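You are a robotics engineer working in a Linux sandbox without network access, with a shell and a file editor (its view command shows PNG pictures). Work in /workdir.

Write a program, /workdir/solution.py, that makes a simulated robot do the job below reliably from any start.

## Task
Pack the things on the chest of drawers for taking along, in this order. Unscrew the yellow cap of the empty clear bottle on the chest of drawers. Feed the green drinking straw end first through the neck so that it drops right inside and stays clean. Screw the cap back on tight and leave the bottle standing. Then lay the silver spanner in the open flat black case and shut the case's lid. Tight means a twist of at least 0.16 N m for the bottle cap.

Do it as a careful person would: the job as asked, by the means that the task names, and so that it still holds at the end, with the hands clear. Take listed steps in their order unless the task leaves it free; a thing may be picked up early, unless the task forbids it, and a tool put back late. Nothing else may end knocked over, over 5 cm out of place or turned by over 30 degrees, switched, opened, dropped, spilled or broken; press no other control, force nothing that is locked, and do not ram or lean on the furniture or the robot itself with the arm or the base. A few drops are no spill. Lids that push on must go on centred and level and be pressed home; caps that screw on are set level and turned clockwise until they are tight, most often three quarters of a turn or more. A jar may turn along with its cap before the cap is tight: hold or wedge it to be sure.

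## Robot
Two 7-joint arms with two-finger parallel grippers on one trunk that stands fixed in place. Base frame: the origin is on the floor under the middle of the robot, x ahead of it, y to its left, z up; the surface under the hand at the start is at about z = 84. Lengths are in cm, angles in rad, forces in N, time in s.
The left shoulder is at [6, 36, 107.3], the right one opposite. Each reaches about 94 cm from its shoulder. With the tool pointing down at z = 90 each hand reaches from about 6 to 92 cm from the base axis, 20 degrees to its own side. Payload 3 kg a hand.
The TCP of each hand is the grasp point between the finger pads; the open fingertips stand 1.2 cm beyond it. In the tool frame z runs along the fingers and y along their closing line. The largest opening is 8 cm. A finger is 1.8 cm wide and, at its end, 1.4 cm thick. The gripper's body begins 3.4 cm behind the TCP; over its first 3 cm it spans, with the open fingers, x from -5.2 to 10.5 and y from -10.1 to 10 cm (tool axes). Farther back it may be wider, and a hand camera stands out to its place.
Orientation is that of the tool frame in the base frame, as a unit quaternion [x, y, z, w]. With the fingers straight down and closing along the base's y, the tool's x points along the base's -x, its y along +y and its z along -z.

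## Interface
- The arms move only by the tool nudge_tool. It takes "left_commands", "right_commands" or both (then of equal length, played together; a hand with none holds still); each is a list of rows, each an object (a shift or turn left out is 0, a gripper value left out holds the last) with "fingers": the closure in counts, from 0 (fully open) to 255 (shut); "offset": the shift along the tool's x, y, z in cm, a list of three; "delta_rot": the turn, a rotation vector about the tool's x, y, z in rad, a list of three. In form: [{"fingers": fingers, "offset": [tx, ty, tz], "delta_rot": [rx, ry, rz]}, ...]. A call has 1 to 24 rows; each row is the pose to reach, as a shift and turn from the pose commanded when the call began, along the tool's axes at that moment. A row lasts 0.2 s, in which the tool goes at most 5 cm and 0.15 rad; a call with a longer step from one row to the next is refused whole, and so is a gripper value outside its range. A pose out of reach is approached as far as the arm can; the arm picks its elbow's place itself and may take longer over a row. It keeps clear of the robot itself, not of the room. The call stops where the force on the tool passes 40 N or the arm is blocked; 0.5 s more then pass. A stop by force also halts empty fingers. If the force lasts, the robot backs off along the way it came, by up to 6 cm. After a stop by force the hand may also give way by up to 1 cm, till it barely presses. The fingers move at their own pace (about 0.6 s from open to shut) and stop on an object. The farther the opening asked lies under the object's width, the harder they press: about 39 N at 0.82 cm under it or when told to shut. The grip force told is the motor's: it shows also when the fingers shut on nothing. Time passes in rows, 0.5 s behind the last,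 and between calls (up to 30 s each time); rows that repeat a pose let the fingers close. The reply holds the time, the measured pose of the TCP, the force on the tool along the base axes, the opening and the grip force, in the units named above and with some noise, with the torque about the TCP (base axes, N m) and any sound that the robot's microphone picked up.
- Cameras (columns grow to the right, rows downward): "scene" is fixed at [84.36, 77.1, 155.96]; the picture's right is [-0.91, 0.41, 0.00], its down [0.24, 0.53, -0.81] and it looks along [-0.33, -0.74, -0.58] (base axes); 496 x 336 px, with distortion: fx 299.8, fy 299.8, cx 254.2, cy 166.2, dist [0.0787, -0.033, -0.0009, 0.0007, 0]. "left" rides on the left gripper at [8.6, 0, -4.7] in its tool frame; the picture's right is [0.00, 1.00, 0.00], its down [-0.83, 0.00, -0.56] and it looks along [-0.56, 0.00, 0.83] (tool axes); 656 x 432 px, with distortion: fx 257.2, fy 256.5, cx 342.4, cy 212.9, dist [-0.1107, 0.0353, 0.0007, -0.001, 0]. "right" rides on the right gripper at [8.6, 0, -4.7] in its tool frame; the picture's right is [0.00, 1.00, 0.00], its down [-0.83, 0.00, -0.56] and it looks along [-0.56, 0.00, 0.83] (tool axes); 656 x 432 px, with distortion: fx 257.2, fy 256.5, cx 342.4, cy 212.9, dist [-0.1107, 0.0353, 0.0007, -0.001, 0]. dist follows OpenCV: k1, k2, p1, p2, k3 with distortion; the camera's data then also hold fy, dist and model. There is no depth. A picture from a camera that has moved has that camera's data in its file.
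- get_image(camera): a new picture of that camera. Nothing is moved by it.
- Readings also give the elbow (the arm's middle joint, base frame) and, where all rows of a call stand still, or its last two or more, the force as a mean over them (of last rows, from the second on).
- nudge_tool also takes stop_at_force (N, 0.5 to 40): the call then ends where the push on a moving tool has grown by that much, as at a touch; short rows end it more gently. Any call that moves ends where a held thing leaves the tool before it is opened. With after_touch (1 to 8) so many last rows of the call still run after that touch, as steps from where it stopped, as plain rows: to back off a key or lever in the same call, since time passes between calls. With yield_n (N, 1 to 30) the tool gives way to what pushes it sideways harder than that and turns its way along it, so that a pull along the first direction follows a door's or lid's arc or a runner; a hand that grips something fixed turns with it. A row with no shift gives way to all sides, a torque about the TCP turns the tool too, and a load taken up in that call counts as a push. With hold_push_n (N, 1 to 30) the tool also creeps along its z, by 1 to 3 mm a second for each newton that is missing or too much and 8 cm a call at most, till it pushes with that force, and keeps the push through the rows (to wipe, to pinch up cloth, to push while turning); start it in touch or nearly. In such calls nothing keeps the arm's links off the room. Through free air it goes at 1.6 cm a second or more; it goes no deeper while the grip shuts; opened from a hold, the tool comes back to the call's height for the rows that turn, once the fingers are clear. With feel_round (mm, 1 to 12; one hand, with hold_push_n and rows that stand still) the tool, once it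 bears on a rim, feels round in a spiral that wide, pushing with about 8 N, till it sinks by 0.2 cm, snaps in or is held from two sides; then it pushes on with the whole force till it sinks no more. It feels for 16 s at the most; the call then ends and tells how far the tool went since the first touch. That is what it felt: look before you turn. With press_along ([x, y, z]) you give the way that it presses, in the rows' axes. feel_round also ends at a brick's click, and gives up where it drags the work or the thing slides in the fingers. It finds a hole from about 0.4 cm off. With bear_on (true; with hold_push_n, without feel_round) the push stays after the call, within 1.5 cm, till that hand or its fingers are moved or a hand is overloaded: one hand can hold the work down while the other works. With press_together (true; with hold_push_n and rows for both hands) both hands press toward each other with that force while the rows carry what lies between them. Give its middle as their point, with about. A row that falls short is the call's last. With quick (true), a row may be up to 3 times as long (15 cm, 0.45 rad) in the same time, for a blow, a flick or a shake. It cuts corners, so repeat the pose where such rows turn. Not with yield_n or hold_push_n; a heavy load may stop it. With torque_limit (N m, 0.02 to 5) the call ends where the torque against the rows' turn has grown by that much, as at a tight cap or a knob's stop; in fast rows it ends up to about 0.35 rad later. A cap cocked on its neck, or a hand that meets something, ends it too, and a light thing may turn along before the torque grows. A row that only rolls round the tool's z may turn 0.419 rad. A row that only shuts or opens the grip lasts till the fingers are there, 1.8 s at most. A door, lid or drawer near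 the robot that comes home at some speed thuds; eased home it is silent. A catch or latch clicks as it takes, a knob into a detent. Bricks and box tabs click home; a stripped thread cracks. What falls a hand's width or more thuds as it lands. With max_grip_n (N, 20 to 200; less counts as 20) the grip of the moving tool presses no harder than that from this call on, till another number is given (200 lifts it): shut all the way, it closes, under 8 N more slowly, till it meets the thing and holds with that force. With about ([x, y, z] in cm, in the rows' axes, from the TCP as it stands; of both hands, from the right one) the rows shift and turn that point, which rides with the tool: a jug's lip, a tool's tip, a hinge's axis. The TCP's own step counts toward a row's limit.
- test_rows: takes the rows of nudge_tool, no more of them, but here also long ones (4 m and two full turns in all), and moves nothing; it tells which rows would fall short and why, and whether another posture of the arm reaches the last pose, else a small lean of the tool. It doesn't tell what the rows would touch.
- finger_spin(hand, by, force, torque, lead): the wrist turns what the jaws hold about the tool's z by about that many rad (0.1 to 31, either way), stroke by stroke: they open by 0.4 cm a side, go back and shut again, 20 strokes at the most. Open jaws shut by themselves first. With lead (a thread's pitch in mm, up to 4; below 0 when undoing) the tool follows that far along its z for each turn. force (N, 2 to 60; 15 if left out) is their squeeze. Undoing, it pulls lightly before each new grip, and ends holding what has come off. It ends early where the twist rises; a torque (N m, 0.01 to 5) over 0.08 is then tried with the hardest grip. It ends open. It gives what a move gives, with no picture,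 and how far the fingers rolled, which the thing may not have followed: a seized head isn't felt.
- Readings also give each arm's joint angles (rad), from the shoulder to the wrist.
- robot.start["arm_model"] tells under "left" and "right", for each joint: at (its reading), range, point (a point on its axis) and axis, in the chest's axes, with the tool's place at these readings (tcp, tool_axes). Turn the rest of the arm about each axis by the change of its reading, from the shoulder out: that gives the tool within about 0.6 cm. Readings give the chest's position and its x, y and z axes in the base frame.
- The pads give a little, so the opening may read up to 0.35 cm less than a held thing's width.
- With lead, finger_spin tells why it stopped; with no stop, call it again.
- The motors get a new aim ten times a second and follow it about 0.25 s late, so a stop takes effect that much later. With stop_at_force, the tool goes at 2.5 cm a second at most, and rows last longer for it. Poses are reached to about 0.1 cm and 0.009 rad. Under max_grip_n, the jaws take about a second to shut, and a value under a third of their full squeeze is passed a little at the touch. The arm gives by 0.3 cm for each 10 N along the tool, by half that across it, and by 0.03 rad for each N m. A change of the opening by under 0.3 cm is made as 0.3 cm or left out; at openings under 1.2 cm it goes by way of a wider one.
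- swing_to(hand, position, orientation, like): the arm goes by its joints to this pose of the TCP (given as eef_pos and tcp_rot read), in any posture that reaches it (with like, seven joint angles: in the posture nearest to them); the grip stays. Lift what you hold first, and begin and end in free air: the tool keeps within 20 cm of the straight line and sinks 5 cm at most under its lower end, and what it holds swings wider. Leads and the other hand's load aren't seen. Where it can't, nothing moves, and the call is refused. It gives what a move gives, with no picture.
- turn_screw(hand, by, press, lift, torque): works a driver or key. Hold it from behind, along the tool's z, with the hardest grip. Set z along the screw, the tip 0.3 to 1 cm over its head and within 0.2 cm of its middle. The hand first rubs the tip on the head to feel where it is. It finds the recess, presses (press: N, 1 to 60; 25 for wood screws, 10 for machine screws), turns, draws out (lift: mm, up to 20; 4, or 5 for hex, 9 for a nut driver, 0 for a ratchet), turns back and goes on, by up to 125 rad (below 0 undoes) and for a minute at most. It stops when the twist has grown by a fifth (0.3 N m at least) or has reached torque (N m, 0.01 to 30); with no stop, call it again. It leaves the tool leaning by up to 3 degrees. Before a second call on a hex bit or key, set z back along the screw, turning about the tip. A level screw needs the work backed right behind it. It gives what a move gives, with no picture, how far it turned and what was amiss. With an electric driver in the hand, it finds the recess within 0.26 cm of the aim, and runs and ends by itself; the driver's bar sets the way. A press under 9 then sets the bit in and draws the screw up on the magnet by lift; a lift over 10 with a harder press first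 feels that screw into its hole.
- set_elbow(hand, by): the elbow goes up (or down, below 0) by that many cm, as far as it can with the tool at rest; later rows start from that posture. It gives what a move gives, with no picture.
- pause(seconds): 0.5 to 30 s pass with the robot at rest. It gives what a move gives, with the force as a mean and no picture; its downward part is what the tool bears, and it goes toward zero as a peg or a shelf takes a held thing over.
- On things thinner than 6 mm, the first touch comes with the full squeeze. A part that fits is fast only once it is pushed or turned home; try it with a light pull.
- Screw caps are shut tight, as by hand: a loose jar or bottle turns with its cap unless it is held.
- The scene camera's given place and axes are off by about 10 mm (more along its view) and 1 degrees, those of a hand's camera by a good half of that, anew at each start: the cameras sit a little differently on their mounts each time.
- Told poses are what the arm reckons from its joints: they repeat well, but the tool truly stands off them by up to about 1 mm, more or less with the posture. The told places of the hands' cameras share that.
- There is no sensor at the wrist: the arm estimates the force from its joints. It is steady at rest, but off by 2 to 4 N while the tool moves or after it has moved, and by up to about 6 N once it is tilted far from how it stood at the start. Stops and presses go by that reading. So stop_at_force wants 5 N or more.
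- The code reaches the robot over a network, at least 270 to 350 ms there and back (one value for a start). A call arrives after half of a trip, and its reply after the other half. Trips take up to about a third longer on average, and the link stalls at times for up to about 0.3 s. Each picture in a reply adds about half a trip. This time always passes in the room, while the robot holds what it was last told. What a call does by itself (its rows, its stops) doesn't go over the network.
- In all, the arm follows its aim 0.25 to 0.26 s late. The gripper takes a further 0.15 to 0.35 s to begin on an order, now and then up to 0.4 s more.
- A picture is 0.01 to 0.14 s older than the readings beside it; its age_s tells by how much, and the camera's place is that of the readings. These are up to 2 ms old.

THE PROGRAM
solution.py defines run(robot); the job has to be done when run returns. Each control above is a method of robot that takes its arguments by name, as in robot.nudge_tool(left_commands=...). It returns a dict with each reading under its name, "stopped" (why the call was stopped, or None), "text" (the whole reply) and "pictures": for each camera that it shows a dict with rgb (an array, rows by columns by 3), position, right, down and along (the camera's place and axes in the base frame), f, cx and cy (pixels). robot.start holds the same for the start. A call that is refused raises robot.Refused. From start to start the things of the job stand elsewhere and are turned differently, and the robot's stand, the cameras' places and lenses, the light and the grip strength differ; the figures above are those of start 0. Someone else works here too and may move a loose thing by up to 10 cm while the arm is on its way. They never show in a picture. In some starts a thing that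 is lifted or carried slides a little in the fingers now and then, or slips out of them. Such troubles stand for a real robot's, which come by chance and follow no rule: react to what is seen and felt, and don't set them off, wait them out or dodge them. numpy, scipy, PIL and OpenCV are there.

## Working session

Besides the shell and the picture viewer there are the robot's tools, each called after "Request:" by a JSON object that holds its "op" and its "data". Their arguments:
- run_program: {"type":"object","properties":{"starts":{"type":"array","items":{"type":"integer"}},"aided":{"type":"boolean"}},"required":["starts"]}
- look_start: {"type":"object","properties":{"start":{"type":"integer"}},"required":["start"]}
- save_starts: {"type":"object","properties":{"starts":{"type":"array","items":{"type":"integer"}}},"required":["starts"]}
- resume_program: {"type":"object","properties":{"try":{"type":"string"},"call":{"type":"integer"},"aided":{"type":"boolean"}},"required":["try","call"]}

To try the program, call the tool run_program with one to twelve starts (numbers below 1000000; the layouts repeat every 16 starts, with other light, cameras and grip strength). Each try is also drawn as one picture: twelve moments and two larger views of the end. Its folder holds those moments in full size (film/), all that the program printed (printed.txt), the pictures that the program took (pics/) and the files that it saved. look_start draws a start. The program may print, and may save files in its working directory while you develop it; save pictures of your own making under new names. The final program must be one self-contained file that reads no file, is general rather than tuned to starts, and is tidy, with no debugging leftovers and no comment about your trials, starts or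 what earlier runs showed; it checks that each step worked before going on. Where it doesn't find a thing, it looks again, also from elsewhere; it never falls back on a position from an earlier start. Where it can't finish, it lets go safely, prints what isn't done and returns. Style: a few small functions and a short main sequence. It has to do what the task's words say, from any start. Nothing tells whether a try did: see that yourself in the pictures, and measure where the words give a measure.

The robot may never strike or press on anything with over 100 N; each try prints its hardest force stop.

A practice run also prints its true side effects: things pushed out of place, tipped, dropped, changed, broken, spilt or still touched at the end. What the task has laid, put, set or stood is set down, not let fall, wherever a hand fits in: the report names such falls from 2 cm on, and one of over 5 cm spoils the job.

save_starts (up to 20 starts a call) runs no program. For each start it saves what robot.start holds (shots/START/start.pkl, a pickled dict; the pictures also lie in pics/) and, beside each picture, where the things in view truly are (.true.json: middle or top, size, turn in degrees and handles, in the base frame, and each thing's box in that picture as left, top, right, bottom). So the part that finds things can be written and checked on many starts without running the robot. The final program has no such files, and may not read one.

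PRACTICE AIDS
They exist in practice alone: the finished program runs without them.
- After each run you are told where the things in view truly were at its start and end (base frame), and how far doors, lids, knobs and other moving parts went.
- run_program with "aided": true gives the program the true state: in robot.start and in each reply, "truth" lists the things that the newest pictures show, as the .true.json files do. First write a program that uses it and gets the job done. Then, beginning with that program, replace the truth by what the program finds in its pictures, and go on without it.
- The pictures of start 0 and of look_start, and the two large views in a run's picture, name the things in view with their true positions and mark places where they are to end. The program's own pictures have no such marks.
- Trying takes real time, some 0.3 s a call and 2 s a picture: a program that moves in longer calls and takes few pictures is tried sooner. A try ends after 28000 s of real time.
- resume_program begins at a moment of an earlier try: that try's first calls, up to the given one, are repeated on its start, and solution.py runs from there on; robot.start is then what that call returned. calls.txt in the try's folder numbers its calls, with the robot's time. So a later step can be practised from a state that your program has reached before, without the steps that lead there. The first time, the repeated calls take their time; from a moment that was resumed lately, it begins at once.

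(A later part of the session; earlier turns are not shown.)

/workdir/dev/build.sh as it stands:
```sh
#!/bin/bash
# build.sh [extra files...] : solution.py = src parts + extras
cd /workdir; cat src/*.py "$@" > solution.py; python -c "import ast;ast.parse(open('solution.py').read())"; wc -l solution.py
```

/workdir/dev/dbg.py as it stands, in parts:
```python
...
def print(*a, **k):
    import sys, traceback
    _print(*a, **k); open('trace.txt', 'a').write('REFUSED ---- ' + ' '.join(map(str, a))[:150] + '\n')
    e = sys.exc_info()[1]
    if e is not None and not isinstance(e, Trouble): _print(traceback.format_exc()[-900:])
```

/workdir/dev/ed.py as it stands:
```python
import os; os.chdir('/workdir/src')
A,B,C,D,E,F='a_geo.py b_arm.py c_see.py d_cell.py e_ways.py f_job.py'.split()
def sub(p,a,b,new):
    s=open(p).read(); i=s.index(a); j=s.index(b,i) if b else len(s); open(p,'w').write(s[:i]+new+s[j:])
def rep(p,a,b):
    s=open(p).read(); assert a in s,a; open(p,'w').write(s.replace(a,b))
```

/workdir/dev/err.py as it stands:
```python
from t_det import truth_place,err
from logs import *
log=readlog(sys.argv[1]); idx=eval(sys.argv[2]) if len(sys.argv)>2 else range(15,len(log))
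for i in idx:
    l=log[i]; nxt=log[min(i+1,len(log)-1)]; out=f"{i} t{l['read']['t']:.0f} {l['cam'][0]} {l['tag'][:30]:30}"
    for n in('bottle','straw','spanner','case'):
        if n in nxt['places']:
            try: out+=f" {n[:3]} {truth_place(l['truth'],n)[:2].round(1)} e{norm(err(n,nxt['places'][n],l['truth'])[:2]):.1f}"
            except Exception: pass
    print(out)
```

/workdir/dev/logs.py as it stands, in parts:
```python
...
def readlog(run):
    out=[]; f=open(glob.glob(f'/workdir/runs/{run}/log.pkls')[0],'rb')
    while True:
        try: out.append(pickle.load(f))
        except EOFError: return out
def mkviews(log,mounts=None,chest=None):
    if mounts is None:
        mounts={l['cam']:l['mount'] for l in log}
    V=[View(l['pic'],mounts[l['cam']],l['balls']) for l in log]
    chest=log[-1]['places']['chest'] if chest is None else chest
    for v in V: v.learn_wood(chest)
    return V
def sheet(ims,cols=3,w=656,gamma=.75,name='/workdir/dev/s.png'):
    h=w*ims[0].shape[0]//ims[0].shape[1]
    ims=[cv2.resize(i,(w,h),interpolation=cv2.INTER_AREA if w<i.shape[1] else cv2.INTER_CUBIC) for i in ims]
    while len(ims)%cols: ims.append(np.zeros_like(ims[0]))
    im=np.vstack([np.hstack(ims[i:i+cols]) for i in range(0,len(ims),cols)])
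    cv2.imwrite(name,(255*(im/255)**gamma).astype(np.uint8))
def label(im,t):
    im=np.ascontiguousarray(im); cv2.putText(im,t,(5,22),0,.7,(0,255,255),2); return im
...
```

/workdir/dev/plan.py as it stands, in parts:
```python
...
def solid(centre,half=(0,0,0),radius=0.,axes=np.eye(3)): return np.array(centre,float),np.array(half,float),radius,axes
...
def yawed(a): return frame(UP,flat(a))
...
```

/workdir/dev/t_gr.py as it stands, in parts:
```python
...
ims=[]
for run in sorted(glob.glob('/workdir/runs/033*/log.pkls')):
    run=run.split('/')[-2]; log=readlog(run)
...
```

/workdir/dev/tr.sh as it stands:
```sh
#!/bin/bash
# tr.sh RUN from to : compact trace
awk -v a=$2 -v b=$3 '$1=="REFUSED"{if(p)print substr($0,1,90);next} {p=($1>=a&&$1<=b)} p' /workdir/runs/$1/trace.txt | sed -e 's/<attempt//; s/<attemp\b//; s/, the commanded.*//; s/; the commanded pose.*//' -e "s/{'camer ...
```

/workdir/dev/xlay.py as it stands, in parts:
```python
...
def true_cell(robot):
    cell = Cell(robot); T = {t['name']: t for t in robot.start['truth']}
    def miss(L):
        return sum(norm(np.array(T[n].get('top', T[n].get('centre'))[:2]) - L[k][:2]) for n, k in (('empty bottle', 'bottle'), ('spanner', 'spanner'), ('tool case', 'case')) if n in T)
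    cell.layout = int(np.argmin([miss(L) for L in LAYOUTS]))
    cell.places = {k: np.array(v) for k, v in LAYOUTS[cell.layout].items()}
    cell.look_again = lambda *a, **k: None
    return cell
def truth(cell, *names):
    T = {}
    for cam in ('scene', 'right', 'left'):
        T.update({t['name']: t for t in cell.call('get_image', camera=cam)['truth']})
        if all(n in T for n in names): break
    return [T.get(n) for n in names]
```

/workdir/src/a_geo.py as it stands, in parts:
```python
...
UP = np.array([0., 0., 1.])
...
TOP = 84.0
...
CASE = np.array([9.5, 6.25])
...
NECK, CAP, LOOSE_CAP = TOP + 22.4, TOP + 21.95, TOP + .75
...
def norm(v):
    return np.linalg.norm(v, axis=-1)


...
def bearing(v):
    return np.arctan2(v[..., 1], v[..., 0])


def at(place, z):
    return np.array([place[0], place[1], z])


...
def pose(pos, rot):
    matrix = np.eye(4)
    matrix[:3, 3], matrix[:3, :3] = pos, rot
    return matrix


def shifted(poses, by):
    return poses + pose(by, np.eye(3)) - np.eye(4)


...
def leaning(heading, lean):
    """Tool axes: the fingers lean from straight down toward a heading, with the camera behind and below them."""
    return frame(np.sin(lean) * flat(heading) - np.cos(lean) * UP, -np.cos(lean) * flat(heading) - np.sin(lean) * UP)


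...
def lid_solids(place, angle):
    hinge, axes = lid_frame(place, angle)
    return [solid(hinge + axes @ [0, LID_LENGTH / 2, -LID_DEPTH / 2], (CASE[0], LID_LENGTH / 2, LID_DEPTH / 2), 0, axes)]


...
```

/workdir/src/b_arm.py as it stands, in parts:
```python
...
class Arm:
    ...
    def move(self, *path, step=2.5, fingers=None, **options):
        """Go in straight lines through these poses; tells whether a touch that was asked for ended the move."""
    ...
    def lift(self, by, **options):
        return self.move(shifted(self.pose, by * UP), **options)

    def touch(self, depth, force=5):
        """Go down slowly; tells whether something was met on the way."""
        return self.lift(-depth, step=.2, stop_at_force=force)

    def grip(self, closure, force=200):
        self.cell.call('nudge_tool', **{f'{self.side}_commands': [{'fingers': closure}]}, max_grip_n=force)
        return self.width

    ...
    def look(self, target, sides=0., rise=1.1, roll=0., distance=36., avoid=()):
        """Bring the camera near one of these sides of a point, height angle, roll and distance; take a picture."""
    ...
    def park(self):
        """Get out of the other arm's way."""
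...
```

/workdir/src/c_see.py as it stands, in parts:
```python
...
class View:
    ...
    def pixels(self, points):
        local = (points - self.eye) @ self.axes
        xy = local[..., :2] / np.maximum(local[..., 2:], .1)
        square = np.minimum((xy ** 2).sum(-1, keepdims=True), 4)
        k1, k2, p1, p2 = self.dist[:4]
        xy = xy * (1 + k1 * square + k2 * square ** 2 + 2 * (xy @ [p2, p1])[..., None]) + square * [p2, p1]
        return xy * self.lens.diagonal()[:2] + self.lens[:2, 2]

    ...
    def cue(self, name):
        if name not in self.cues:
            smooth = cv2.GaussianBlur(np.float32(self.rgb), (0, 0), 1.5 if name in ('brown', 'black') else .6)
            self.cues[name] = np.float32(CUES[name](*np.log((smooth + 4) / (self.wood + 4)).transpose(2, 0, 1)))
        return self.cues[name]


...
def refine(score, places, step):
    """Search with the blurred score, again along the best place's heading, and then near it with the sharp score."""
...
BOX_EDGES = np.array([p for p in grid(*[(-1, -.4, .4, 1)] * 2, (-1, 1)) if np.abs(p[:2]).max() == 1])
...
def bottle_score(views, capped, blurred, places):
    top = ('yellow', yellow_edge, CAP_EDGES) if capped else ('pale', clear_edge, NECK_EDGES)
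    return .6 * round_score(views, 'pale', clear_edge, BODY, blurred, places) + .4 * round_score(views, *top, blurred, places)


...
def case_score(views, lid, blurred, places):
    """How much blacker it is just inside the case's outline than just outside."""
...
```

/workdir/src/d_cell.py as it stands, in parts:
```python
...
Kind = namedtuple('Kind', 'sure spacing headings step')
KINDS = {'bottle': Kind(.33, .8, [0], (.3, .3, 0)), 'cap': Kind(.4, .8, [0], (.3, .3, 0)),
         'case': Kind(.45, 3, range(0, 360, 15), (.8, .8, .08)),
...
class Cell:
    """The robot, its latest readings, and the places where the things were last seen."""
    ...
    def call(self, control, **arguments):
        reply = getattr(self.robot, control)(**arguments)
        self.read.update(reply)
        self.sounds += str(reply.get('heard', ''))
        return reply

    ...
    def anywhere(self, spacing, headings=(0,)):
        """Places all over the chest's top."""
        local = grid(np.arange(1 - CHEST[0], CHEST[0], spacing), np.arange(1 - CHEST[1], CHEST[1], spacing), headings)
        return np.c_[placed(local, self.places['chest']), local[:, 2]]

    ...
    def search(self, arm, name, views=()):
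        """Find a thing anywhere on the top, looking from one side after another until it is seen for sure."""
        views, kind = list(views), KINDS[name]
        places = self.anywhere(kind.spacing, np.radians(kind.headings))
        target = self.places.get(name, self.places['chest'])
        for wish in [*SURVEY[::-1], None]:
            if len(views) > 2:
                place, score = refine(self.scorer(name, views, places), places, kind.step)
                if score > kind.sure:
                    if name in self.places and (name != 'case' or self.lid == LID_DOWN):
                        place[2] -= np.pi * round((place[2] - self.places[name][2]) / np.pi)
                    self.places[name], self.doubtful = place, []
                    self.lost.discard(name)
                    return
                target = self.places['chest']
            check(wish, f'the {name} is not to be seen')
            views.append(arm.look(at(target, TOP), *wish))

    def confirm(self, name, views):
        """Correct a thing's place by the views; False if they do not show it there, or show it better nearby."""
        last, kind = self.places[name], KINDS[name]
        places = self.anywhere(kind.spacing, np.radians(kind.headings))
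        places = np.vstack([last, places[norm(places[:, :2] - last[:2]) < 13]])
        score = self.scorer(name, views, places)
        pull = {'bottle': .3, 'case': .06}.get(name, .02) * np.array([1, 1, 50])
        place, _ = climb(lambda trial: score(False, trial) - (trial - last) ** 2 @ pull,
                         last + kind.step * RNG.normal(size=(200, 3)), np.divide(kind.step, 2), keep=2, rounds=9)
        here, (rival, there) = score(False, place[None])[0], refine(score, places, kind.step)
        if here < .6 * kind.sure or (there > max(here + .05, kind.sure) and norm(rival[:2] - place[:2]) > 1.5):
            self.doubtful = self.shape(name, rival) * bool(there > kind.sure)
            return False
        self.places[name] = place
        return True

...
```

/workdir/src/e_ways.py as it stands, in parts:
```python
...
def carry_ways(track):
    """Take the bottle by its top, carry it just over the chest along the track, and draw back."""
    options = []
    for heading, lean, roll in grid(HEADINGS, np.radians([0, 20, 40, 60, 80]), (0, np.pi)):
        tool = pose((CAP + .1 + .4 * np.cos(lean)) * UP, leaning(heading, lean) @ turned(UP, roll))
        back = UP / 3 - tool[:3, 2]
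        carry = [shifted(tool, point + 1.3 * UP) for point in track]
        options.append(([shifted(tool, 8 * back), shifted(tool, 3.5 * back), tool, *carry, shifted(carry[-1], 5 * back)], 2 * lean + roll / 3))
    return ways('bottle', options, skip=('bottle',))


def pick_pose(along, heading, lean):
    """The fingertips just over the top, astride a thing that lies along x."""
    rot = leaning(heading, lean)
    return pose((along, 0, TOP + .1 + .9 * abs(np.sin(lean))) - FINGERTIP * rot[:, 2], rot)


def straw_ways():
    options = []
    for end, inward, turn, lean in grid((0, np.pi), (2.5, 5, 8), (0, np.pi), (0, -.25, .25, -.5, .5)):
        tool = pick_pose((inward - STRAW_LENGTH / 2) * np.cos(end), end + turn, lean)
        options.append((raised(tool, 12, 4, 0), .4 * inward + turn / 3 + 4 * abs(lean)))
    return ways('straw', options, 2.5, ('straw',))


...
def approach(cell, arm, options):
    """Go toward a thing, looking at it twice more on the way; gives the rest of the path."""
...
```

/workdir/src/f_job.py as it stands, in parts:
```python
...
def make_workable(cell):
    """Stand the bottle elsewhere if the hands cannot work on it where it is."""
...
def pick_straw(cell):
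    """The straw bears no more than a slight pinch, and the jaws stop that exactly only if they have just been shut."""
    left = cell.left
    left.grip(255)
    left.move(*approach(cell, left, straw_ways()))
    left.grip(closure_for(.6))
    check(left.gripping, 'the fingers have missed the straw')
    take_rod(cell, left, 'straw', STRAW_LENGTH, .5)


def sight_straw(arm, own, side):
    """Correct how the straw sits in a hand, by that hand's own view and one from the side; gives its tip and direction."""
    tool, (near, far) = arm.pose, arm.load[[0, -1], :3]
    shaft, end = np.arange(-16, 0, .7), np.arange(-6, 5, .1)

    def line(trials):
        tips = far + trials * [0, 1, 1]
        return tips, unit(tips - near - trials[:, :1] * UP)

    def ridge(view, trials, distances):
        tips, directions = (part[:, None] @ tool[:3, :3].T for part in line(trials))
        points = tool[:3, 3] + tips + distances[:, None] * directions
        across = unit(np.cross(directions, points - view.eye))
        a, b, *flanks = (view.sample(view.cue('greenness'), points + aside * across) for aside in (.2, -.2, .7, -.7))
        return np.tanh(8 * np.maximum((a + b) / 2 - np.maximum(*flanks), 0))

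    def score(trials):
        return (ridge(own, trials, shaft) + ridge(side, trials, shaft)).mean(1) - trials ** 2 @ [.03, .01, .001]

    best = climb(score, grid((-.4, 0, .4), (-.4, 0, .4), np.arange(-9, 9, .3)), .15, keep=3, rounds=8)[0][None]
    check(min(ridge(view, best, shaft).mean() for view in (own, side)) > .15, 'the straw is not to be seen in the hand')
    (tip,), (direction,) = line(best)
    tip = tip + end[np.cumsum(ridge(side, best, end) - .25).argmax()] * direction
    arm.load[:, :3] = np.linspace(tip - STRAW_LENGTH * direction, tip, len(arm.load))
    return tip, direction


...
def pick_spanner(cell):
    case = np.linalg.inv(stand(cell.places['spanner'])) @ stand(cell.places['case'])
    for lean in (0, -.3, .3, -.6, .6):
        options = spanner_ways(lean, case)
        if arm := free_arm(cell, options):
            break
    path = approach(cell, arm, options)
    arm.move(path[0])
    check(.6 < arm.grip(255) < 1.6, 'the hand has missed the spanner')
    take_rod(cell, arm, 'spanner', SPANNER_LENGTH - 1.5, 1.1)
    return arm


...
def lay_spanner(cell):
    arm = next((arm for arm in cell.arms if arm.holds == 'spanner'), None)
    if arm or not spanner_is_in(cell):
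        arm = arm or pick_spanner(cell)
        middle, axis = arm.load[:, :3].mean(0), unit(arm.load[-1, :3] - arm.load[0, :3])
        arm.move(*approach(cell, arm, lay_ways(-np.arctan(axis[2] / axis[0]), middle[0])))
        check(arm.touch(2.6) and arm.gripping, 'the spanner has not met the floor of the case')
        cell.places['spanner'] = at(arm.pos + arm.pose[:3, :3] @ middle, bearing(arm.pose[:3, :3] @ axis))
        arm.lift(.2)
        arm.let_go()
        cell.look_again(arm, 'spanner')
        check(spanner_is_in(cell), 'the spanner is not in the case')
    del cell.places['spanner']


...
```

```bash
cd /workdir/dev; sed -i "s/^    check(min(ridge(view, best, shaft)/    DBG.append(' '.join(''.join(str(int(x*9.99)) for x in ridge(v,best,s)[0]) for v,s in((own,shaft),(side,shaft),(side,end[::3]))))\n&/" ../src/f_job.py; cp /tmp/ts.py ts.py; python ts.py 033; sed -i '/DBG.append/d' ../src/f_job.py
```

```text
start19
  99999999999999999999999 70100000000499899999999 8899999999999999999970000000000000000
  99999999999999999999999 00006999999999999999999 9988999999999999999985100000000000000
start35
  99999999999999999999980 99990000000005998998766 9999889999888777566200000000000000000
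  99999999999999999999900 00008999997876677678974 7777776677789998754300000000000000000
start39
  99999999999999999995000 99900000000089999988999 9999999998889999999400000000000000000
  99999999999999999997100 01010009999999999999989 9999999999999998889820000000000000000
start41
  99999999999999999990000 99990000011007988989889 9988899988999888889920000000110000000
  99999999999999999990000 00001100898899878888677 7778888888887666777400000000000000000
start42
  99999999999999999999990 99900100000000997899778 9998788899998776788887100000000001000
  99999999999999999999990 99999000000000059998987 0079999999988988887576300000000010000
start43
  99999999999999999999999 99998811000530300000000 0000000000000000000000001001000000000
  99999999999999999900000 30000000588898778778888 8877887787788888898830000000000000000
start44
  99999999999999999999999 99991001123005977898787 8788788899987788987100000000000000000
  99999999999999999999999 00010000699999788999877 8888889999999988787000000000000000000
start45
  99999999999999999000000 00000000888757444478865 3344444567888876655432000001000000000
  99999999999999999999999 99900000000000000000000 0000000000000000000000000000000000000
start46
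  99999999999999999999000 00000000037996799977877 8899999887777888877650000000000000000
  99999999999999999999000 99999999978878888887654 7889888888778655554333000000000000000
start47
  99999999999999999999999 99000100001013010200010 0010000000000000000000000000000000000
  99999999999970000000000 00001010599999999999999 9999999999999999999700000000000000000
start48
  89999999999999999999000 99930000000009999999998 9999999999999999988875100000000000000
  89999999999999999999000 00000000699999999999998 9999999999999999998874000000000000000
start6
  99999999999999999000000 99900010120009999999999 9999999999999999999999700000000000000
  99999999999999990000000 00200100599999999999999 9999999999999999999999500000000000000
```

```bash
cd /workdir/dev; python - <<'E'
from ed import *
rep(F,"return (ridge(own, trials, shaft) + ridge(side, trials, shaft)).mean(1) - trials ** 2 @ [.03, .01, .001]",
 "return .3 * ridge(own, trials, shaft[:15]).mean(1) + ridge(side, trials, shaft).mean(1) - trials ** 2 @ [.03, .03, .001]")
rep(F,"np.arange(-9, 9, .3)), .15, keep=3, rounds=8)","np.arange(-9, 9, .2)), .15, rounds=8)")
E
python t_sight.py 033; cd ..; for s in 41 43 19; do echo == $s; n=$(grep -B1 -m1 "\-\- put_bottle_back" runs/033_start$s/trace.txt | head -1| cut -d' ' -f1); dev/tr.sh 033_start$s $((n-16)) $((n+1)) 130 | grep -v "look<search"; done
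```

```text
start19 tip[-18.9   0.1   2. ] mid err[-0.  -0.   0.3] tilt 178/2 spread0.6 tip[-19.3   0.    1.8] mid err[-0.4  0.   0.1] tilt 180/1 spread0.4
start35 tip[-18.6  -0.2   1.3] mid err[ 0.  -0.1  0.1] tilt 180/1 spread0.3 tip[-18.8   0.    1.1] mid err[-0.1  0.   0.1] tilt 180/0 spread2.1
start39 tip[-18.8  -0.    1.3] mid err[-0.2  0.1  0.1] tilt 180/0 spread0.4 tip[-19.1  -0.    1.3] mid err[-0.4  0.1  0.1] tilt 179/1 spread0.5
start41 tip[-18.7  -0.1   1.2] mid err[ 0.1 -0.1  0.3] tilt 180/1 spread0.5 tip[-18.8   0.    1. ] mid err[ 0.1 -0.   0.1] tilt 179/0 spread0.6
start42 tip[-19.4   0.    0.9] mid err[-0.5 -0.  -0. ] tilt 180/0 spread0.6 tip[-19.3   0.3   0.9] mid err[-0.3  0.1 -0.1] tilt 180/1 spread0.7
start43 tip[-19.   -0.    1.3] mid err[-0.2  0.1 -0. ] tilt 180/1 spread0.5 tip[-19.2   0.1   0.8] mid err[-0.3  0.1  0. ] tilt 179/2 spread0.8
start44 tip[-18.8  -0.2   1.4] mid err[-0.  -0.1  0.2] tilt 180/1 spread0.6 tip[-18.9  -0.1   1. ] mid err[-0.3 -0.   0.2] tilt 180/1 spread0.5
start45 tip[-19.2   0.2   0.9] mid err[-0.4  0.  -0.1] tilt 180/0 spread0.5 tip[-16.7  -0.    1.2] mid err[ 2.1 -0.   0.1] tilt 180/1 spread0.2
start46 tip[-19.1  -0.1   1.3] mid err[ 0.1 -0.   0.2] tilt 180/1 spread0.2 tip[-19.3   0.3   1.3] mid err[-0.2  0.1  0.3] tilt 180/1 spread0.3
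start47 tip[-18.4   0.3   1.2] mid err[0.3 0.2 0.1] tilt 180/1 spread0.3 tip[-18.7   0.3   1.3] mid err[0.1 0.1 0.2] tilt 179/1 spread0.6
start48 tip[-19.4  -0.2   0.9] mid err[-0.4 -0.1 -0.1] tilt 180/1 spread0.3 tip[-19.4  -0.    1.1] mid err[-0.4 -0.  -0.3] tilt 180/2 spread0.6
start6 tip[-19.6  -0.1   0.9] mid err[-0.7  0.   0.1] tilt 180/1 spread0.6 tip[-19.5  -0.2   1.1] mid err[-0.6 -0.  -0.2] tilt 180/1 spread0.4
== 41
158 t360.3 move<withdraw<let_go<screw_cap_on R  [58.69,5.97,112.92] F[-1.5,-1.0,0.9] w8.01 g0.0 
159 t361.8 grip<let_go<screw_cap_on L [58.33,5.67,97.97] F[0.5,0.2,-1.8] w8.01 g0.0 
160 t364.0 move<withdraw<let_go<screw_cap_on L  [61.19,16.3,100.98] F[0.5,3.0,-2.2] w8.01 g0.1 
161 t364.0 picture<screw_cap_on R [58.76,5.94,113.05] F[-0.3,-1.4,1.2] w8.01 g0.0  pic49
162 t364.0 picture<screw_cap_on L [61.19,16.3,100.98] F[0.5,3.0,-2.2] w8.01 g0.1  pic50
163 t368.6 swing<park<free_arm<carry_bottle<put_bottle_back<atte L  [19.99,60.01,137.99] F[0.0,1.5,-2.2] w8.01 g0.0  dq0.02
164 t370.6 swing<approach<carry_bottle<put_bottle_back R  [59.1,2.92,116.62] F[-0.7,-0.1,2.2] w8.01 g0.1  dq0.01
165 t371.7 move<approach<carry_bottle<put_bottle_back R  [59.1,2.93,116.61] F[-0.9,-0.4,2.2] w8.01 g0.1 
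166 t371.7 picture<look_again<approach<carry_bottle<put_bottle_ R [59.1,2.93,116.61] F[-0.9,-0.4,2.2] w8.01 g0.1  pic51
167 t373.8 move<approach<carry_bottle<put_bottle_back R  [58.55,4.39,110.92] F[-0.9,-1.7,3.3] w8.01 g0.1 
168 t373.8 picture<look_again<approach<carry_bottle<put_bottle_ R [58.55,4.39,110.92] F[-0.9,-1.7,3.3] w8.01 g0.1  pic52
169 t375.6 move<carry_bottle<put_bottle_back R  [58.36,5.59,106.34] F[-1.4,0.1,2.1] w8.01 g0.0 
170 t378.1 grip<carry_bottle<put_bottle_back R {max_grip_n: 25} [58.37,5.57,106.37] F[-1.5,-0.1,1.8] w3.08 g25.6 
171 t381.5 move<carry_bottle<put_bottle_back R  [73.87,-1.4,107.7] F[-1.4,-0.6,2.4] w3.08 g25.2 
172 t384.5 move<touch<carry_bottle<put_bottle_back R {stop_at_force: 5} [73.83,-1.4,106.38] F[-0.8,-0.6,2.1] w3.08 g25.7 {stopped:
173 t386.2 grip<let_go<carry_bottle<put_bottle_back R [73.83,-1.4,106.39] F[-0.8,-0.7,1.7] w8.01 g0.1 
174 t388.1 move<withdraw<let_go<carry_bottle<put_bottle_back R  [74.51,-3.79,116.85] F[0.2,-1.7,1.6] w8.01 g0.0 
REFUSED ---- put_bottle_back: the right hand has not got to its aim
175 t391.6 swing<approach<pick_spanner<lay_spanner R  [72.44,-3.41,112.89] F[0.2,-0.1,1.8] w8.01 g0.1  dq0.02
== 43
120 t270.4 move<approach<carry_bottle<put_bottle_back R  [57.49,3.76,117.04] F[0.1,-0.1,0.3] w8.0 g0.1 
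121 t270.4 picture<look_again<approach<carry_bottle<put_bottle_ R [57.49,3.76,117.04] F[0.1,-0.1,0.3] w8.0 g0.1  pic39
122 t272.7 move<approach<carry_bottle<put_bottle_back R  [57.39,3.87,111.09] F[0.2,-2.0,1.0] w8.0 g0.0 
123 t272.7 picture<look_again<approach<carry_bottle<put_bottle_ R [57.39,3.87,111.09] F[0.2,-2.0,1.0] w8.0 g0.0  pic40
124 t274.5 move<carry_bottle<put_bottle_back R  [57.44,3.86,106.51] F[-0.9,-1.3,1.3] w8.0 g0.1 
125 t277.2 grip<carry_bottle<put_bottle_back R {max_grip_n: 25} [57.49,3.83,106.49] F[-0.4,-1.5,1.3] w3.04 g22.3 
126 t279.5 move<carry_bottle<put_bottle_back R  [63.14,9.49,107.78] F[0.5,-1.2,0.3] w3.04 g22.5 
127 t282.1 move<touch<carry_bottle<put_bottle_back R {stop_at_force: 5} [63.18,9.49,106.51] F[-0.8,0.0,2.3] w3.04 g22.4 {stopped: 
128 t283.9 grip<let_go<carry_bottle<put_bottle_back R [63.19,9.49,106.53] F[-1.0,-0.7,1.4] w8.0 g0.0 
129 t286.0 move<withdraw<let_go<carry_bottle<put_bottle_back R  [63.09,9.5,118.4] F[0.5,-0.5,0.0] w8.0 g0.1 
130 t286.0 picture<look_again<carry_bottle<put_bottle_back<atte R [63.09,9.5,118.4] F[0.5,-0.5,0.0] w8.0 g0.1  pic41
REFUSED ---- put_bottle_back: the bottle has moved
137 t303.7 swing<approach<pick_spanner<lay_spanner R  [45.97,-6.26,97.37] F[0.0,-1.3,0.2] w8.0 g0.0  dq0.05
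== 19
116 t256.5 move<approach<carry_bottle<put_bottle_back R  [56.9,6.82,117.09] F[-0.8,0.5,-0.3] w7.99 g0.0 
117 t256.5 picture<look_again<approach<carry_bottle<put_bottle_ R [56.9,6.82,117.09] F[-0.8,0.5,-0.3] w7.99 g0.0  pic39
118 t258.5 move<approach<carry_bottle<put_bottle_back R  [56.92,6.74,111.18] F[-1.0,0.1,0.2] w7.99 g0.0 
119 t258.5 picture<look_again<approach<carry_bottle<put_bottle_ R [56.92,6.74,111.18] F[-1.0,0.1,0.2] w7.99 g0.0  pic40
120 t260.2 move<carry_bottle<put_bottle_back R  [56.94,6.82,106.43] F[-1.0,-0.5,0.6] w7.99 g0.1 
121 t263.5 grip<carry_bottle<put_bottle_back R {max_grip_n: 25} [56.94,6.82,106.45] F[-0.8,-0.6,0.4] w3.04 g19.4 
122 t265.5 move<carry_bottle<put_bottle_back R  [58.54,11.62,107.74] F[-0.8,-0.7,-0.3] w3.04 g20.3 
123 t268.4 move<touch<carry_bottle<put_bottle_back R {stop_at_force: 5} [58.59,11.68,106.48] F[-0.4,-0.3,0.9] w3.04 g20.4 {stopped
124 t270.0 grip<let_go<carry_bottle<put_bottle_back R [58.58,11.68,106.48] F[-0.4,-0.4,0.5] w7.99 g0.1 
125 t271.8 move<withdraw<let_go<carry_bottle<put_bottle_back R  [58.55,11.55,118.3] F[-0.7,0.1,-0.4] w7.99 g0.0 
126 t271.8 picture<look_again<carry_bottle<put_bottle_back<atte R [58.55,11.55,118.3] F[-0.7,0.1,-0.4] w7.99 g0.0  pic41
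REFUSED ---- put_bottle_back: the bottle has moved
133 t288.7 swing<approach<pick_spanner<lay_spanner R  [44.03,-3.83,97.29] F[0.1,0.4,1.0] w7.99 g0.1  dq0.02grep: warning: stray \ before -
grep: warning: stray \ before -
grep: warning: stray \ before -
```

```bash
cd /workdir/dev; cat > x8.py <<'E'
def run(robot):
    cell = true_cell(robot); L, R = cell.arms
    make_workable(cell); L.park()
    o = carry_ways([np.zeros(3)] * 2)
    grasp, *_ = approach(cell, R, o)
    c0 = cell.places['bottle']; h0 = bearing(-grasp[:3, 0]); rng = np.random.default_rng(1)
    res = {}
    b, = truth(cell, 'empty bottle')
    for k in range(60):
        lean = (0, 12, 20)[k % 3]; c = np.array(b['centre'])
        tool = pose(at(c + rng.normal(size=3) * .15, CAP + .5), leaning(h0 + rng.uniform(-.3, .3), np.radians(lean)))
        R.move(tool); R.grip(255, 25)
        to = at(c0 + rng.normal(size=3) * .7 - R.pos, 1.3)
        R.move(shifted(tool, 1.3 * UP), shifted(tool, to), step=1.5); R.touch(2.1)
        p = R.pos; R.grip(0); R.lift(4)
        b, = [t for t in cell.call('get_image', camera='right')['truth'] if t['name'] == 'empty bottle']
        res.setdefault(lean, []).append(round(10 * norm(at(np.array(b['centre']) - p, 0))))
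        if b['tilt'] > 5: print('TIPPED', lean); break
    for k, v in res.items(): print(k, *v)
E
./build.sh dev/xlay.py dev/x8.py
```

```text
1535 solution.py
```

Request:
{"op": "run_program", "data": {"starts": [19,43,42,48], "aided": true}}

```text
start 19: the program ran to its end; ended at 740 s after 434 calls; force stops 0; side effects: spare bottle was pushed out of place; picture: runs/034_start19/film.png
truly, at the start (base frame, cm): empty bottle middle [58.3, 11.4, 95.2], turned -76.0 degrees; drinking straw middle [77.6, 21.0, 84.3], turned 135.0 degrees; spare bottle top [58.3, 11.4, 84.4], turned -76.0 degrees; spanner middle [44.3, -4.1, 84.3], turned -121.0 degrees; tool case top [67.8, -9.7, 84.4], turned 36.0 degrees; tool case lid middle [61.8, -1.3, 92.8], turned to 115.0 degrees (shut 0.0, open 115.0); bottle cap middle [58.3, 11.4, 106.0], turned -76.0 degrees
truly, at the end (base frame, cm): empty bottle middle [58.0, 6.0, 95.2], turned -79.0 degrees; drinking straw middle [77.6, 21.0, 84.3], turned 135.0 degrees; spare bottle top [58.0, 6.0, 84.4], turned -79.0 degrees; spanner middle [44.3, -4.1, 84.3], turned -121.0 degrees; tool case top [67.8, -9.7, 84.4], turned 36.0 degrees; tool case lid middle [61.8, -1.3, 92.8], turned to 115.0 degrees (shut 0.0, open 115.0); bottle cap middle [58.0, 6.0, 106.0], turned -79.0 degrees; tool case middle [67.8, -9.7, 85.7], turned 36.0 degrees; desk fan vanes middle [95.3, 22.6, 110.5], turned to 0.0 degrees (shut 0.0, open 180.0); desk fan plug middle [98.8, -5.5, 104.0], turned -135.0 degrees; top chest drawer middle [73.9, 11.0, 71.4], slid to 0.0 (shut 0.0, open 34.3)
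truly, parts that move: tool case lid turns from 0 (shut) to 115 (open) degrees: 115 at the start, 115 to 115 on the way, 115 at the end; desk fan vanes turns from 0 (shut) to 180 (open) degrees: 0 at the start, 0 to 0 on the way, 0 at the end; top chest drawer slides from 0 (shut) to 343 (open) mm: 0 at the start, 0 to 0 on the way, 0 at the end; desk fan speed dial turns from 0 (shut) to 120 (open) degrees: 0 at the start, 0 to 0 on the way, 0 at the end
0 2 3 2 4 2 4 2 0 1 1 1 1 3 16 1 1 2 3 2 2
12 0 3 1 3 2 3 0 2 3 2 2 4 2 2 1 2 3 1 2 3
20 3 3 2 2 1 3 3 2 2 1 1 2 2 2 2 3 1 4 1 2

start 43: the program ran to its end; ended at 742 s after 434 calls; force stops 0; side effects: spare bottle was pushed out of place; picture: runs/034_start43/film.png
truly, at the start (base frame, cm): empty bottle middle [63.2, 9.5, 95.2], turned 119.0 degrees; drinking straw middle [77.6, 21.0, 84.3], turned 135.0 degrees; spare bottle top [63.2, 9.5, 84.4], turned 119.0 degrees; spanner middle [46.0, -6.4, 84.3], turned 61.0 degrees; tool case top [71.9, -13.6, 84.4], turned 91.0 degrees; tool case lid middle [61.6, -13.8, 92.8], turned to 115.0 degrees (shut 0.0, open 115.0); bottle cap middle [63.2, 9.5, 106.0], turned 119.0 degrees
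truly, at the end (base frame, cm): empty bottle middle [57.8, 3.6, 95.2], turned 117.0 degrees; drinking straw middle [77.6, 21.0, 84.3], turned 135.0 degrees; spare bottle top [57.8, 3.6, 84.4], turned 117.0 degrees; spanner middle [46.0, -6.4, 84.3], turned 61.0 degrees; tool case top [71.9, -13.6, 84.4], turned 91.0 degrees; tool case lid middle [61.6, -13.8, 92.8], turned to 115.0 degrees (shut 0.0, open 115.0); bottle cap middle [57.8, 3.6, 106.0], turned 117.0 degrees; tool case middle [71.9, -13.6, 85.7], turned 91.0 degrees; desk fan plug middle [98.8, -5.5, 104.0], turned -135.0 degrees; desk fan vanes middle [95.3, 22.6, 110.5], turned to 0.0 degrees (shut 0.0, open 180.0); top chest drawer middle [73.9, 11.0, 71.4], slid to 0.0 (shut 0.0, open 34.3)
truly, parts that move: tool case lid turns from 0 (shut) to 115 (open) degrees: 115 at the start, 115 to 115 on the way, 115 at the end; desk fan vanes turns from 0 (shut) to 180 (open) degrees: 0 at the start, 0 to 0 on the way, 0 at the end; desk fan speed dial turns from 0 (shut) to 120 (open) degrees: 0 at the start, 0 to 0 on the way, 0 at the end; top chest drawer slides from 0 (shut) to 343 (open) mm: 0 at the start, 0 to 0 on the way, 0 at the end
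0 3 2 1 3 1 0 20 2 2 1 1 2 2 4 3 4 21 1 1 2
12 3 1 9 2 2 3 1 5 3 3 1 0 2 2 19 2 4 1 1 2
20 0 1 5 4 2 1 3 2 3 2 3 1 3 4 2 8 6 7 2 3

start 42: the program ran to its end; ended at 720 s after 434 calls; force stops 0; side effects: spare bottle was pushed out of place; picture: runs/034_start42/film.png
truly, at the start (base frame, cm): empty bottle middle [63.6, 7.8, 95.2], turned -29.0 degrees; drinking straw middle [81.1, 17.5, 84.3], turned 135.0 degrees; spare bottle top [63.6, 7.8, 84.4], turned -29.0 degrees; spanner middle [75.4, -3.1, 84.3], turned -35.0 degrees; tool case top [69.6, -19.0, 84.4], turned -86.0 degrees; tool case lid middle [80.0, -18.2, 92.8], turned to 115.0 degrees (shut 0.0, open 115.0); bottle cap middle [63.6, 7.8, 106.0], turned -29.0 degrees
truly, at the end (base frame, cm): empty bottle middle [59.8, -1.5, 95.2], turned -32.0 degrees; drinking straw middle [81.1, 17.5, 84.3], turned 135.0 degrees; spare bottle top [59.8, -1.5, 84.4], turned -32.0 degrees; spanner middle [75.4, -3.1, 84.3], turned -35.0 degrees; tool case top [69.6, -19.0, 84.4], turned -86.0 degrees; tool case lid middle [80.0, -18.2, 92.8], turned to 115.0 degrees (shut 0.0, open 115.0); bottle cap middle [59.8, -1.5, 106.0], turned -32.0 degrees; tool case middle [69.6, -19.0, 85.7], turned -86.0 degrees; desk fan plug middle [102.3, -9.0, 104.0], turned -135.0 degrees; top chest drawer middle [77.4, 7.4, 71.4], slid to 0.0 (shut 0.0, open 34.3); desk fan vanes middle [98.8, 19.1, 110.5], turned to 0.0 degrees (shut 0.0, open 180.0)
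truly, parts that move: tool case lid turns from 0 (shut) to 115 (open) degrees: 115 at the start, 115 to 115 on the way, 115 at the end; desk fan vanes turns from 0 (shut) to 180 (open) degrees: 0 at the start, 0 to 0 on the way, 0 at the end; desk fan speed dial turns from 0 (shut) to 120 (open) degrees: 0 at the start, 0 to 0 on the way, 0 at the end; top chest drawer slides from 0 (shut) to 343 (open) mm: 0 at the start, 0 to 0 on the way, 0 at the end
0 2 4 10 2 3 23 6 0 1 3 2 1 13 6 1 1 1 1 4 2
12 2 2 2 4 1 3 2 3 2 3 2 2 1 1 1 2 3 1 2 2
20 1 3 3 3 4 3 6 3 5 2 1 4 2 4 1 2 3 7 1 2

start 48: the program ran to its end; ended at 709 s after 425 calls; force stops 0; side effects: none; picture: runs/034_start48/film.png
truly, at the start (base frame, cm): empty bottle middle [65.0, 5.4, 95.2], turned 145.0 degrees; drinking straw middle [74.0, 24.5, 84.3], turned 135.0 degrees; spare bottle top [65.0, 5.4, 84.4], turned 145.0 degrees; spanner middle [58.5, 18.2, 84.3], turned 62.0 degrees; tool case top [56.5, -10.4, 84.4], turned -119.0 degrees; tool case lid middle [65.6, -15.4, 92.8], turned to 115.0 degrees (shut 0.0, open 115.0); bottle cap middle [65.0, 5.4, 106.0], turned 145.0 degrees
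truly, at the end (base frame, cm): empty bottle middle [66.1, 5.2, 95.2], turned 143.0 degrees; drinking straw middle [74.0, 24.5, 84.3], turned 135.0 degrees; spare bottle top [66.1, 5.2, 84.4], turned 143.0 degrees; spanner middle [58.5, 18.2, 84.3], turned 62.0 degrees; tool case top [56.5, -10.4, 84.4], turned -119.0 degrees; tool case lid middle [65.6, -15.4, 92.8], turned to 115.0 degrees (shut 0.0, open 115.0); bottle cap middle [66.1, 5.2, 106.0], turned 143.0 degrees; desk fan plug middle [95.3, -1.9, 104.0], turned -135.0 degrees; tool case middle [56.5, -10.4, 85.7], turned -119.0 degrees; desk fan vanes middle [91.7, 26.1, 110.5], turned to 0.0 degrees (shut 0.0, open 180.0); desk fan middle [95.2, 23.8, 103.9], turned -125.0 degrees; desk fan cord middle [97.8, 4.4, 87.8]; desk fan speed dial middle [89.4, 27.8, 88.7], turned to 0.0 degrees (shut 0.0, open 120.0); top chest drawer middle [70.3, 14.5, 71.4], slid to 0.0 (shut 0.0, open 34.3)
truly, parts that move: tool case lid turns from 0 (shut) to 115 (open) degrees: 115 at the start, 115 to 115 on the way, 115 at the end; desk fan vanes turns from 0 (shut) to 180 (open) degrees: 0 at the start, 0 to 0 on the way, 0 at the end; desk fan speed dial turns from 0 (shut) to 120 (open) degrees: 0 at the start, 0 to 0 on the way, 0 at the end; top chest drawer slides from 0 (shut) to 343 (open) mm: 0 at the start, 0 to 0 on the way, 0 at the end
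0 4 21 1 4 5 2 1 2 1 1 6 1 2 24 1 12 2 25 5 18
12 1 2 0 1 2 2 3 4 1 1 2 1 3 1 3 3 2 1 2 3
20 1 3 1 2 2 4 5 1 7 2 3 2 4 1 3 1 1 6 1 4
```

```bash
cd /workdir/dev; python - <<'E'
from ed import *
rep(E,"np.radians([0, 20, 40, 60, 80])","np.radians([16, 28, 42, 60, 78])")
rep(E,'''along the track, and draw back."""''','''along the track, and draw back.

    The hand always leans, since the cap may cling to pads that stand square to it.
    """''')
rep(E,"TOP + .1 + .9 * abs","TOP + .14 + .9 * abs")
rep(F,"        arm.lift(.2)\n","        arm.lift(.45)\n")
rep(F,"left.move(*approach(cell, left, straw_ways()))","left.move(*approach(cell, left, straw_ways()), step=.6)")
rep(F,"    arm.move(path[0])\n","    arm.move(path[0], step=.6)\n")
E
cat > t_srch.py <<'E'
from logs import *
import types
for run in sorted(glob.glob('/workdir/runs/'+sys.argv[1]+'*/log.pkls')):
    run=run.split('/')[-2]; log=readlog(run); out=[]
    ok=[('search' in l['tag'] or 'look_at_bottle' in l['tag']) and 'empty bottle' in l['truth'] and l['truth']['empty bottle']['t']==l['read']['t'] and l['read']['right_width']>2.8 for l in log]
    i=15
    while i<len(log)-2:
        if not all(ok[i:i+3]): i+=1; continue
        l=log[i+2]; V=mkviews(log[i:i+3]); p=np.r_[l['truth']['empty bottle']['centre'][:2],0]; capped=l['read']['right_width']>3.3
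        cell=types.SimpleNamespace(places=l['places']); places=Cell.anywhere(cell,.8)
        sc=partial(bottle_score,V,capped)
        q,here=refine(sc,places[norm(places-p)<2],(.3,.3,0))
        r,there=refine(lambda b,t:sc(b,t)-9*(norm(t-p)<2),places,(.3,.3,0))
        a,s=refine(sc,places,(.3,.3,0))
        out.append(f"{i}{'c'*capped}:{here:.2f}/{there:.2f}/e{norm(a-p):.1f}"); i+=3
    print(run[4:],*out)
E
python t_srch.py 033
```

```text
start19 42c:0.39/0.15/e0.1
start35 29:0.61/0.26/e0.1 34:0.63/0.34/e0.2
start39
start41 32:0.68/0.32/e0.1 37:0.71/0.36/e0.2 46:0.53/0.26/e0.6
start42 29:0.32/0.31/e1.7 32:0.33/0.20/e0.2 35:0.40/0.41/e1.8 41:0.42/0.24/e0.3
start43 42c:0.74/0.16/e0.1
start44 29:0.56/0.28/e0.3 34:0.59/0.39/e0.2
start45
start46 29:0.49/0.35/e0.3 34:0.59/0.34/e0.2
start47 15c:0.69/0.17/e0.1
start48
start6
```

```bash
cd /workdir/dev; python - <<'E'
from ed import *
rep(D,"views.append(arm.look(at(target, TOP), *wish))","views.append(arm.look(at(target, TOP + 13 * (name == 'bottle')), *wish))")
rep(D,"Kind(.33, .8","Kind(.4, .8")
rep(D,"here < .6 * kind.sure or (there > max(here + .05, kind.sure)","here < .55 * kind.sure or (there > max(here + .05, .85 * kind.sure)")
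rep(D,"bool(there > kind.sure)","bool(there > .85 * kind.sure)")
from logs import *
for run in sorted(glob.glob('/workdir/runs/033*/log.pkls')):
    run=run.split('/')[-2]; log=readlog(run); V=[v for v,l in zip(mkviews(log[:15],{l['cam']:l['mount'] for l in log}),log) if l['cam']!='scene']
    p=log[15]['places']['bottle']; print(run[9:],bottle_score(V,True,False,p[None]).round(2),norm(p[:2]-log[14]['truth']['empty bottle']['centre'][:2]).round(2),end='; ')
E
cd ..; echo; n=$(grep -B1 -m1 "missed the straw" runs/033_start41/trace.txt | head -1| cut -d' ' -f1); dev/tr.sh 033_start41 $((n-1)) $((n+1)) 130; n=$(grep -B1 -m1 "case has moved" runs/033_start46/trace.txt | head -1| sed 's/.*pic//'); python dev/err.py 033_start46 "range($n-8,$n+2)" | sed 's/bot.*cas/cas/'; for s in 41 42 43 48 19 6 35 39 44 45 46 47; do grep -o "picture<look<search<look_again<[a-z_<]*" runs/033_start$s/trace.txt | sed 's/.*again<//' | uniq -c | tr -s ' \n' ' '; echo; done
```

```text
77 t170.2 move<pick_straw<feed_straw L  [71.81,15.31,85.22] F[0.8,1.1,-0.9] w2.48 g0.1 
78 t171.6 grip<pick_straw<feed_straw L [71.74,15.26,85.31] F[0.5,0.7,-0.4] w0.63 g0.2 
REFUSED ---- feed_straw: the fingers have missed the straw
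79 t173.0 grip<let_go<clear_hands<recover L [71.74,15.26,85.31] F[0.5,0.7,-0.4] w2.52 g0.0 
54 t372 r look_again<approach<lower_lid< cas [68.9 -3.7] e0.3
55 t385 r look<look_at_lid<lower_lid<att cas [68.9 -3.7] e0.3
56 t388 r look<look_at_lid<lower_lid<att cas [68.9 -3.7] e0.3
57 t392 r look<look_at_lid<lower_lid<att cas [68.9 -3.7] e0.3
58 t396 r look_again<approach<latch_lid< cas [68.9 -3.7] e0.3
59 t399 r look_again<approach<latch_lid< cas [68.9 -3.7] e0.3
60 t405 r look<search<look_again<approac cas [68.9 -3.7] e0.3
61 t409 r look<search<look_again<approac cas [68.9 -3.7] e0.3
62 t412 r look<search<look_again<approac cas [68.9 -3.7] e1.7
63 t416 r look_again<approach<latch_lid< cas [68.9 -3.7] e1.7
 6 feed_straw<attempt 3 approach<screw_cap_on 6 approach<lower_lid<at 
 9 feed_straw<attempt 
 3 carry_bottle<put_bott 
 3 approach<lay_spanner< 
 3 carry_bottle<put_bott 3 approach<latch_lid<at 

 6 feed_straw<attempt 3 approach<latch_lid<at 

 6 feed_straw<attempt 

 6 feed_straw<attempt 3 approach<latch_lid<at 
 3 approach<latch_lid<at Traceback (most recent call last):
  File "<stdin>", line 6, in <module>
ModuleNotFoundError: No module named 'logs'
```

```bash
cd /workdir/dev; cat > t_fa.py <<'E'
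from logs import *
import types
ims=[]
for run in sorted(glob.glob('/workdir/runs/'+sys.argv[1]+'*/log.pkls')):
    run=run.split('/')[-2]; log=readlog(run)
    V=[v for v,l in zip(mkviews(log[:15],{l['cam']:l['mount'] for l in log}),log) if l['cam']!='scene']
    p=log[15]['places']['bottle']; print(run[9:],bottle_score(V,True,False,p[None]).round(2),end='; ')
    for i in range(15,len(log)-1):
        l=log[i]
        if l['tag'].startswith('look_again<approach') and 'search<look_again' in log[i+1]['tag']:
            v,=mkviews([l]); im=label(l['pic']['rgb'][:,:,::-1],f"{run[9:]} {i} {l['tag'][20:]}")
            if 'cap' not in l['tag']:
                print(case_score([v],l['lid'],False,l['places']['case'][None]).round(2),end=' ')
                for c,h,_,ax in [solid(at(l['places']['case'],TOP+1.7),(*CASE,1.7),0,yawed(l['places']['case'][2])),*lid_solids(l['places']['case'],l['lid'])]:
                    for q in v.pixels(c+(BOX_EDGES*h)@ax.T): cv2.circle(im,tuple(q.astype(int)),3,(0,0,255),-1)
                im[...,1]=np.maximum(im[...,1],np.uint8(70*v.cue('black')))
            ims.append(im)
sheet(ims,3,500)
E
python t_fa.py 033
```

```text
19 [0.43]; [0.35] 35 [0.4]; [0.43] 39 [0.57]; 41 [0.63]; [0.09] [-0.01] 42 [0.45]; 43 [0.54]; 44 [0.64]; 45 [0.58]; 46 [0.55]; [0.54] 47 [0.5]; [0.33] 48 [0.58]; [0.44] 6 [0.41]; 
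```

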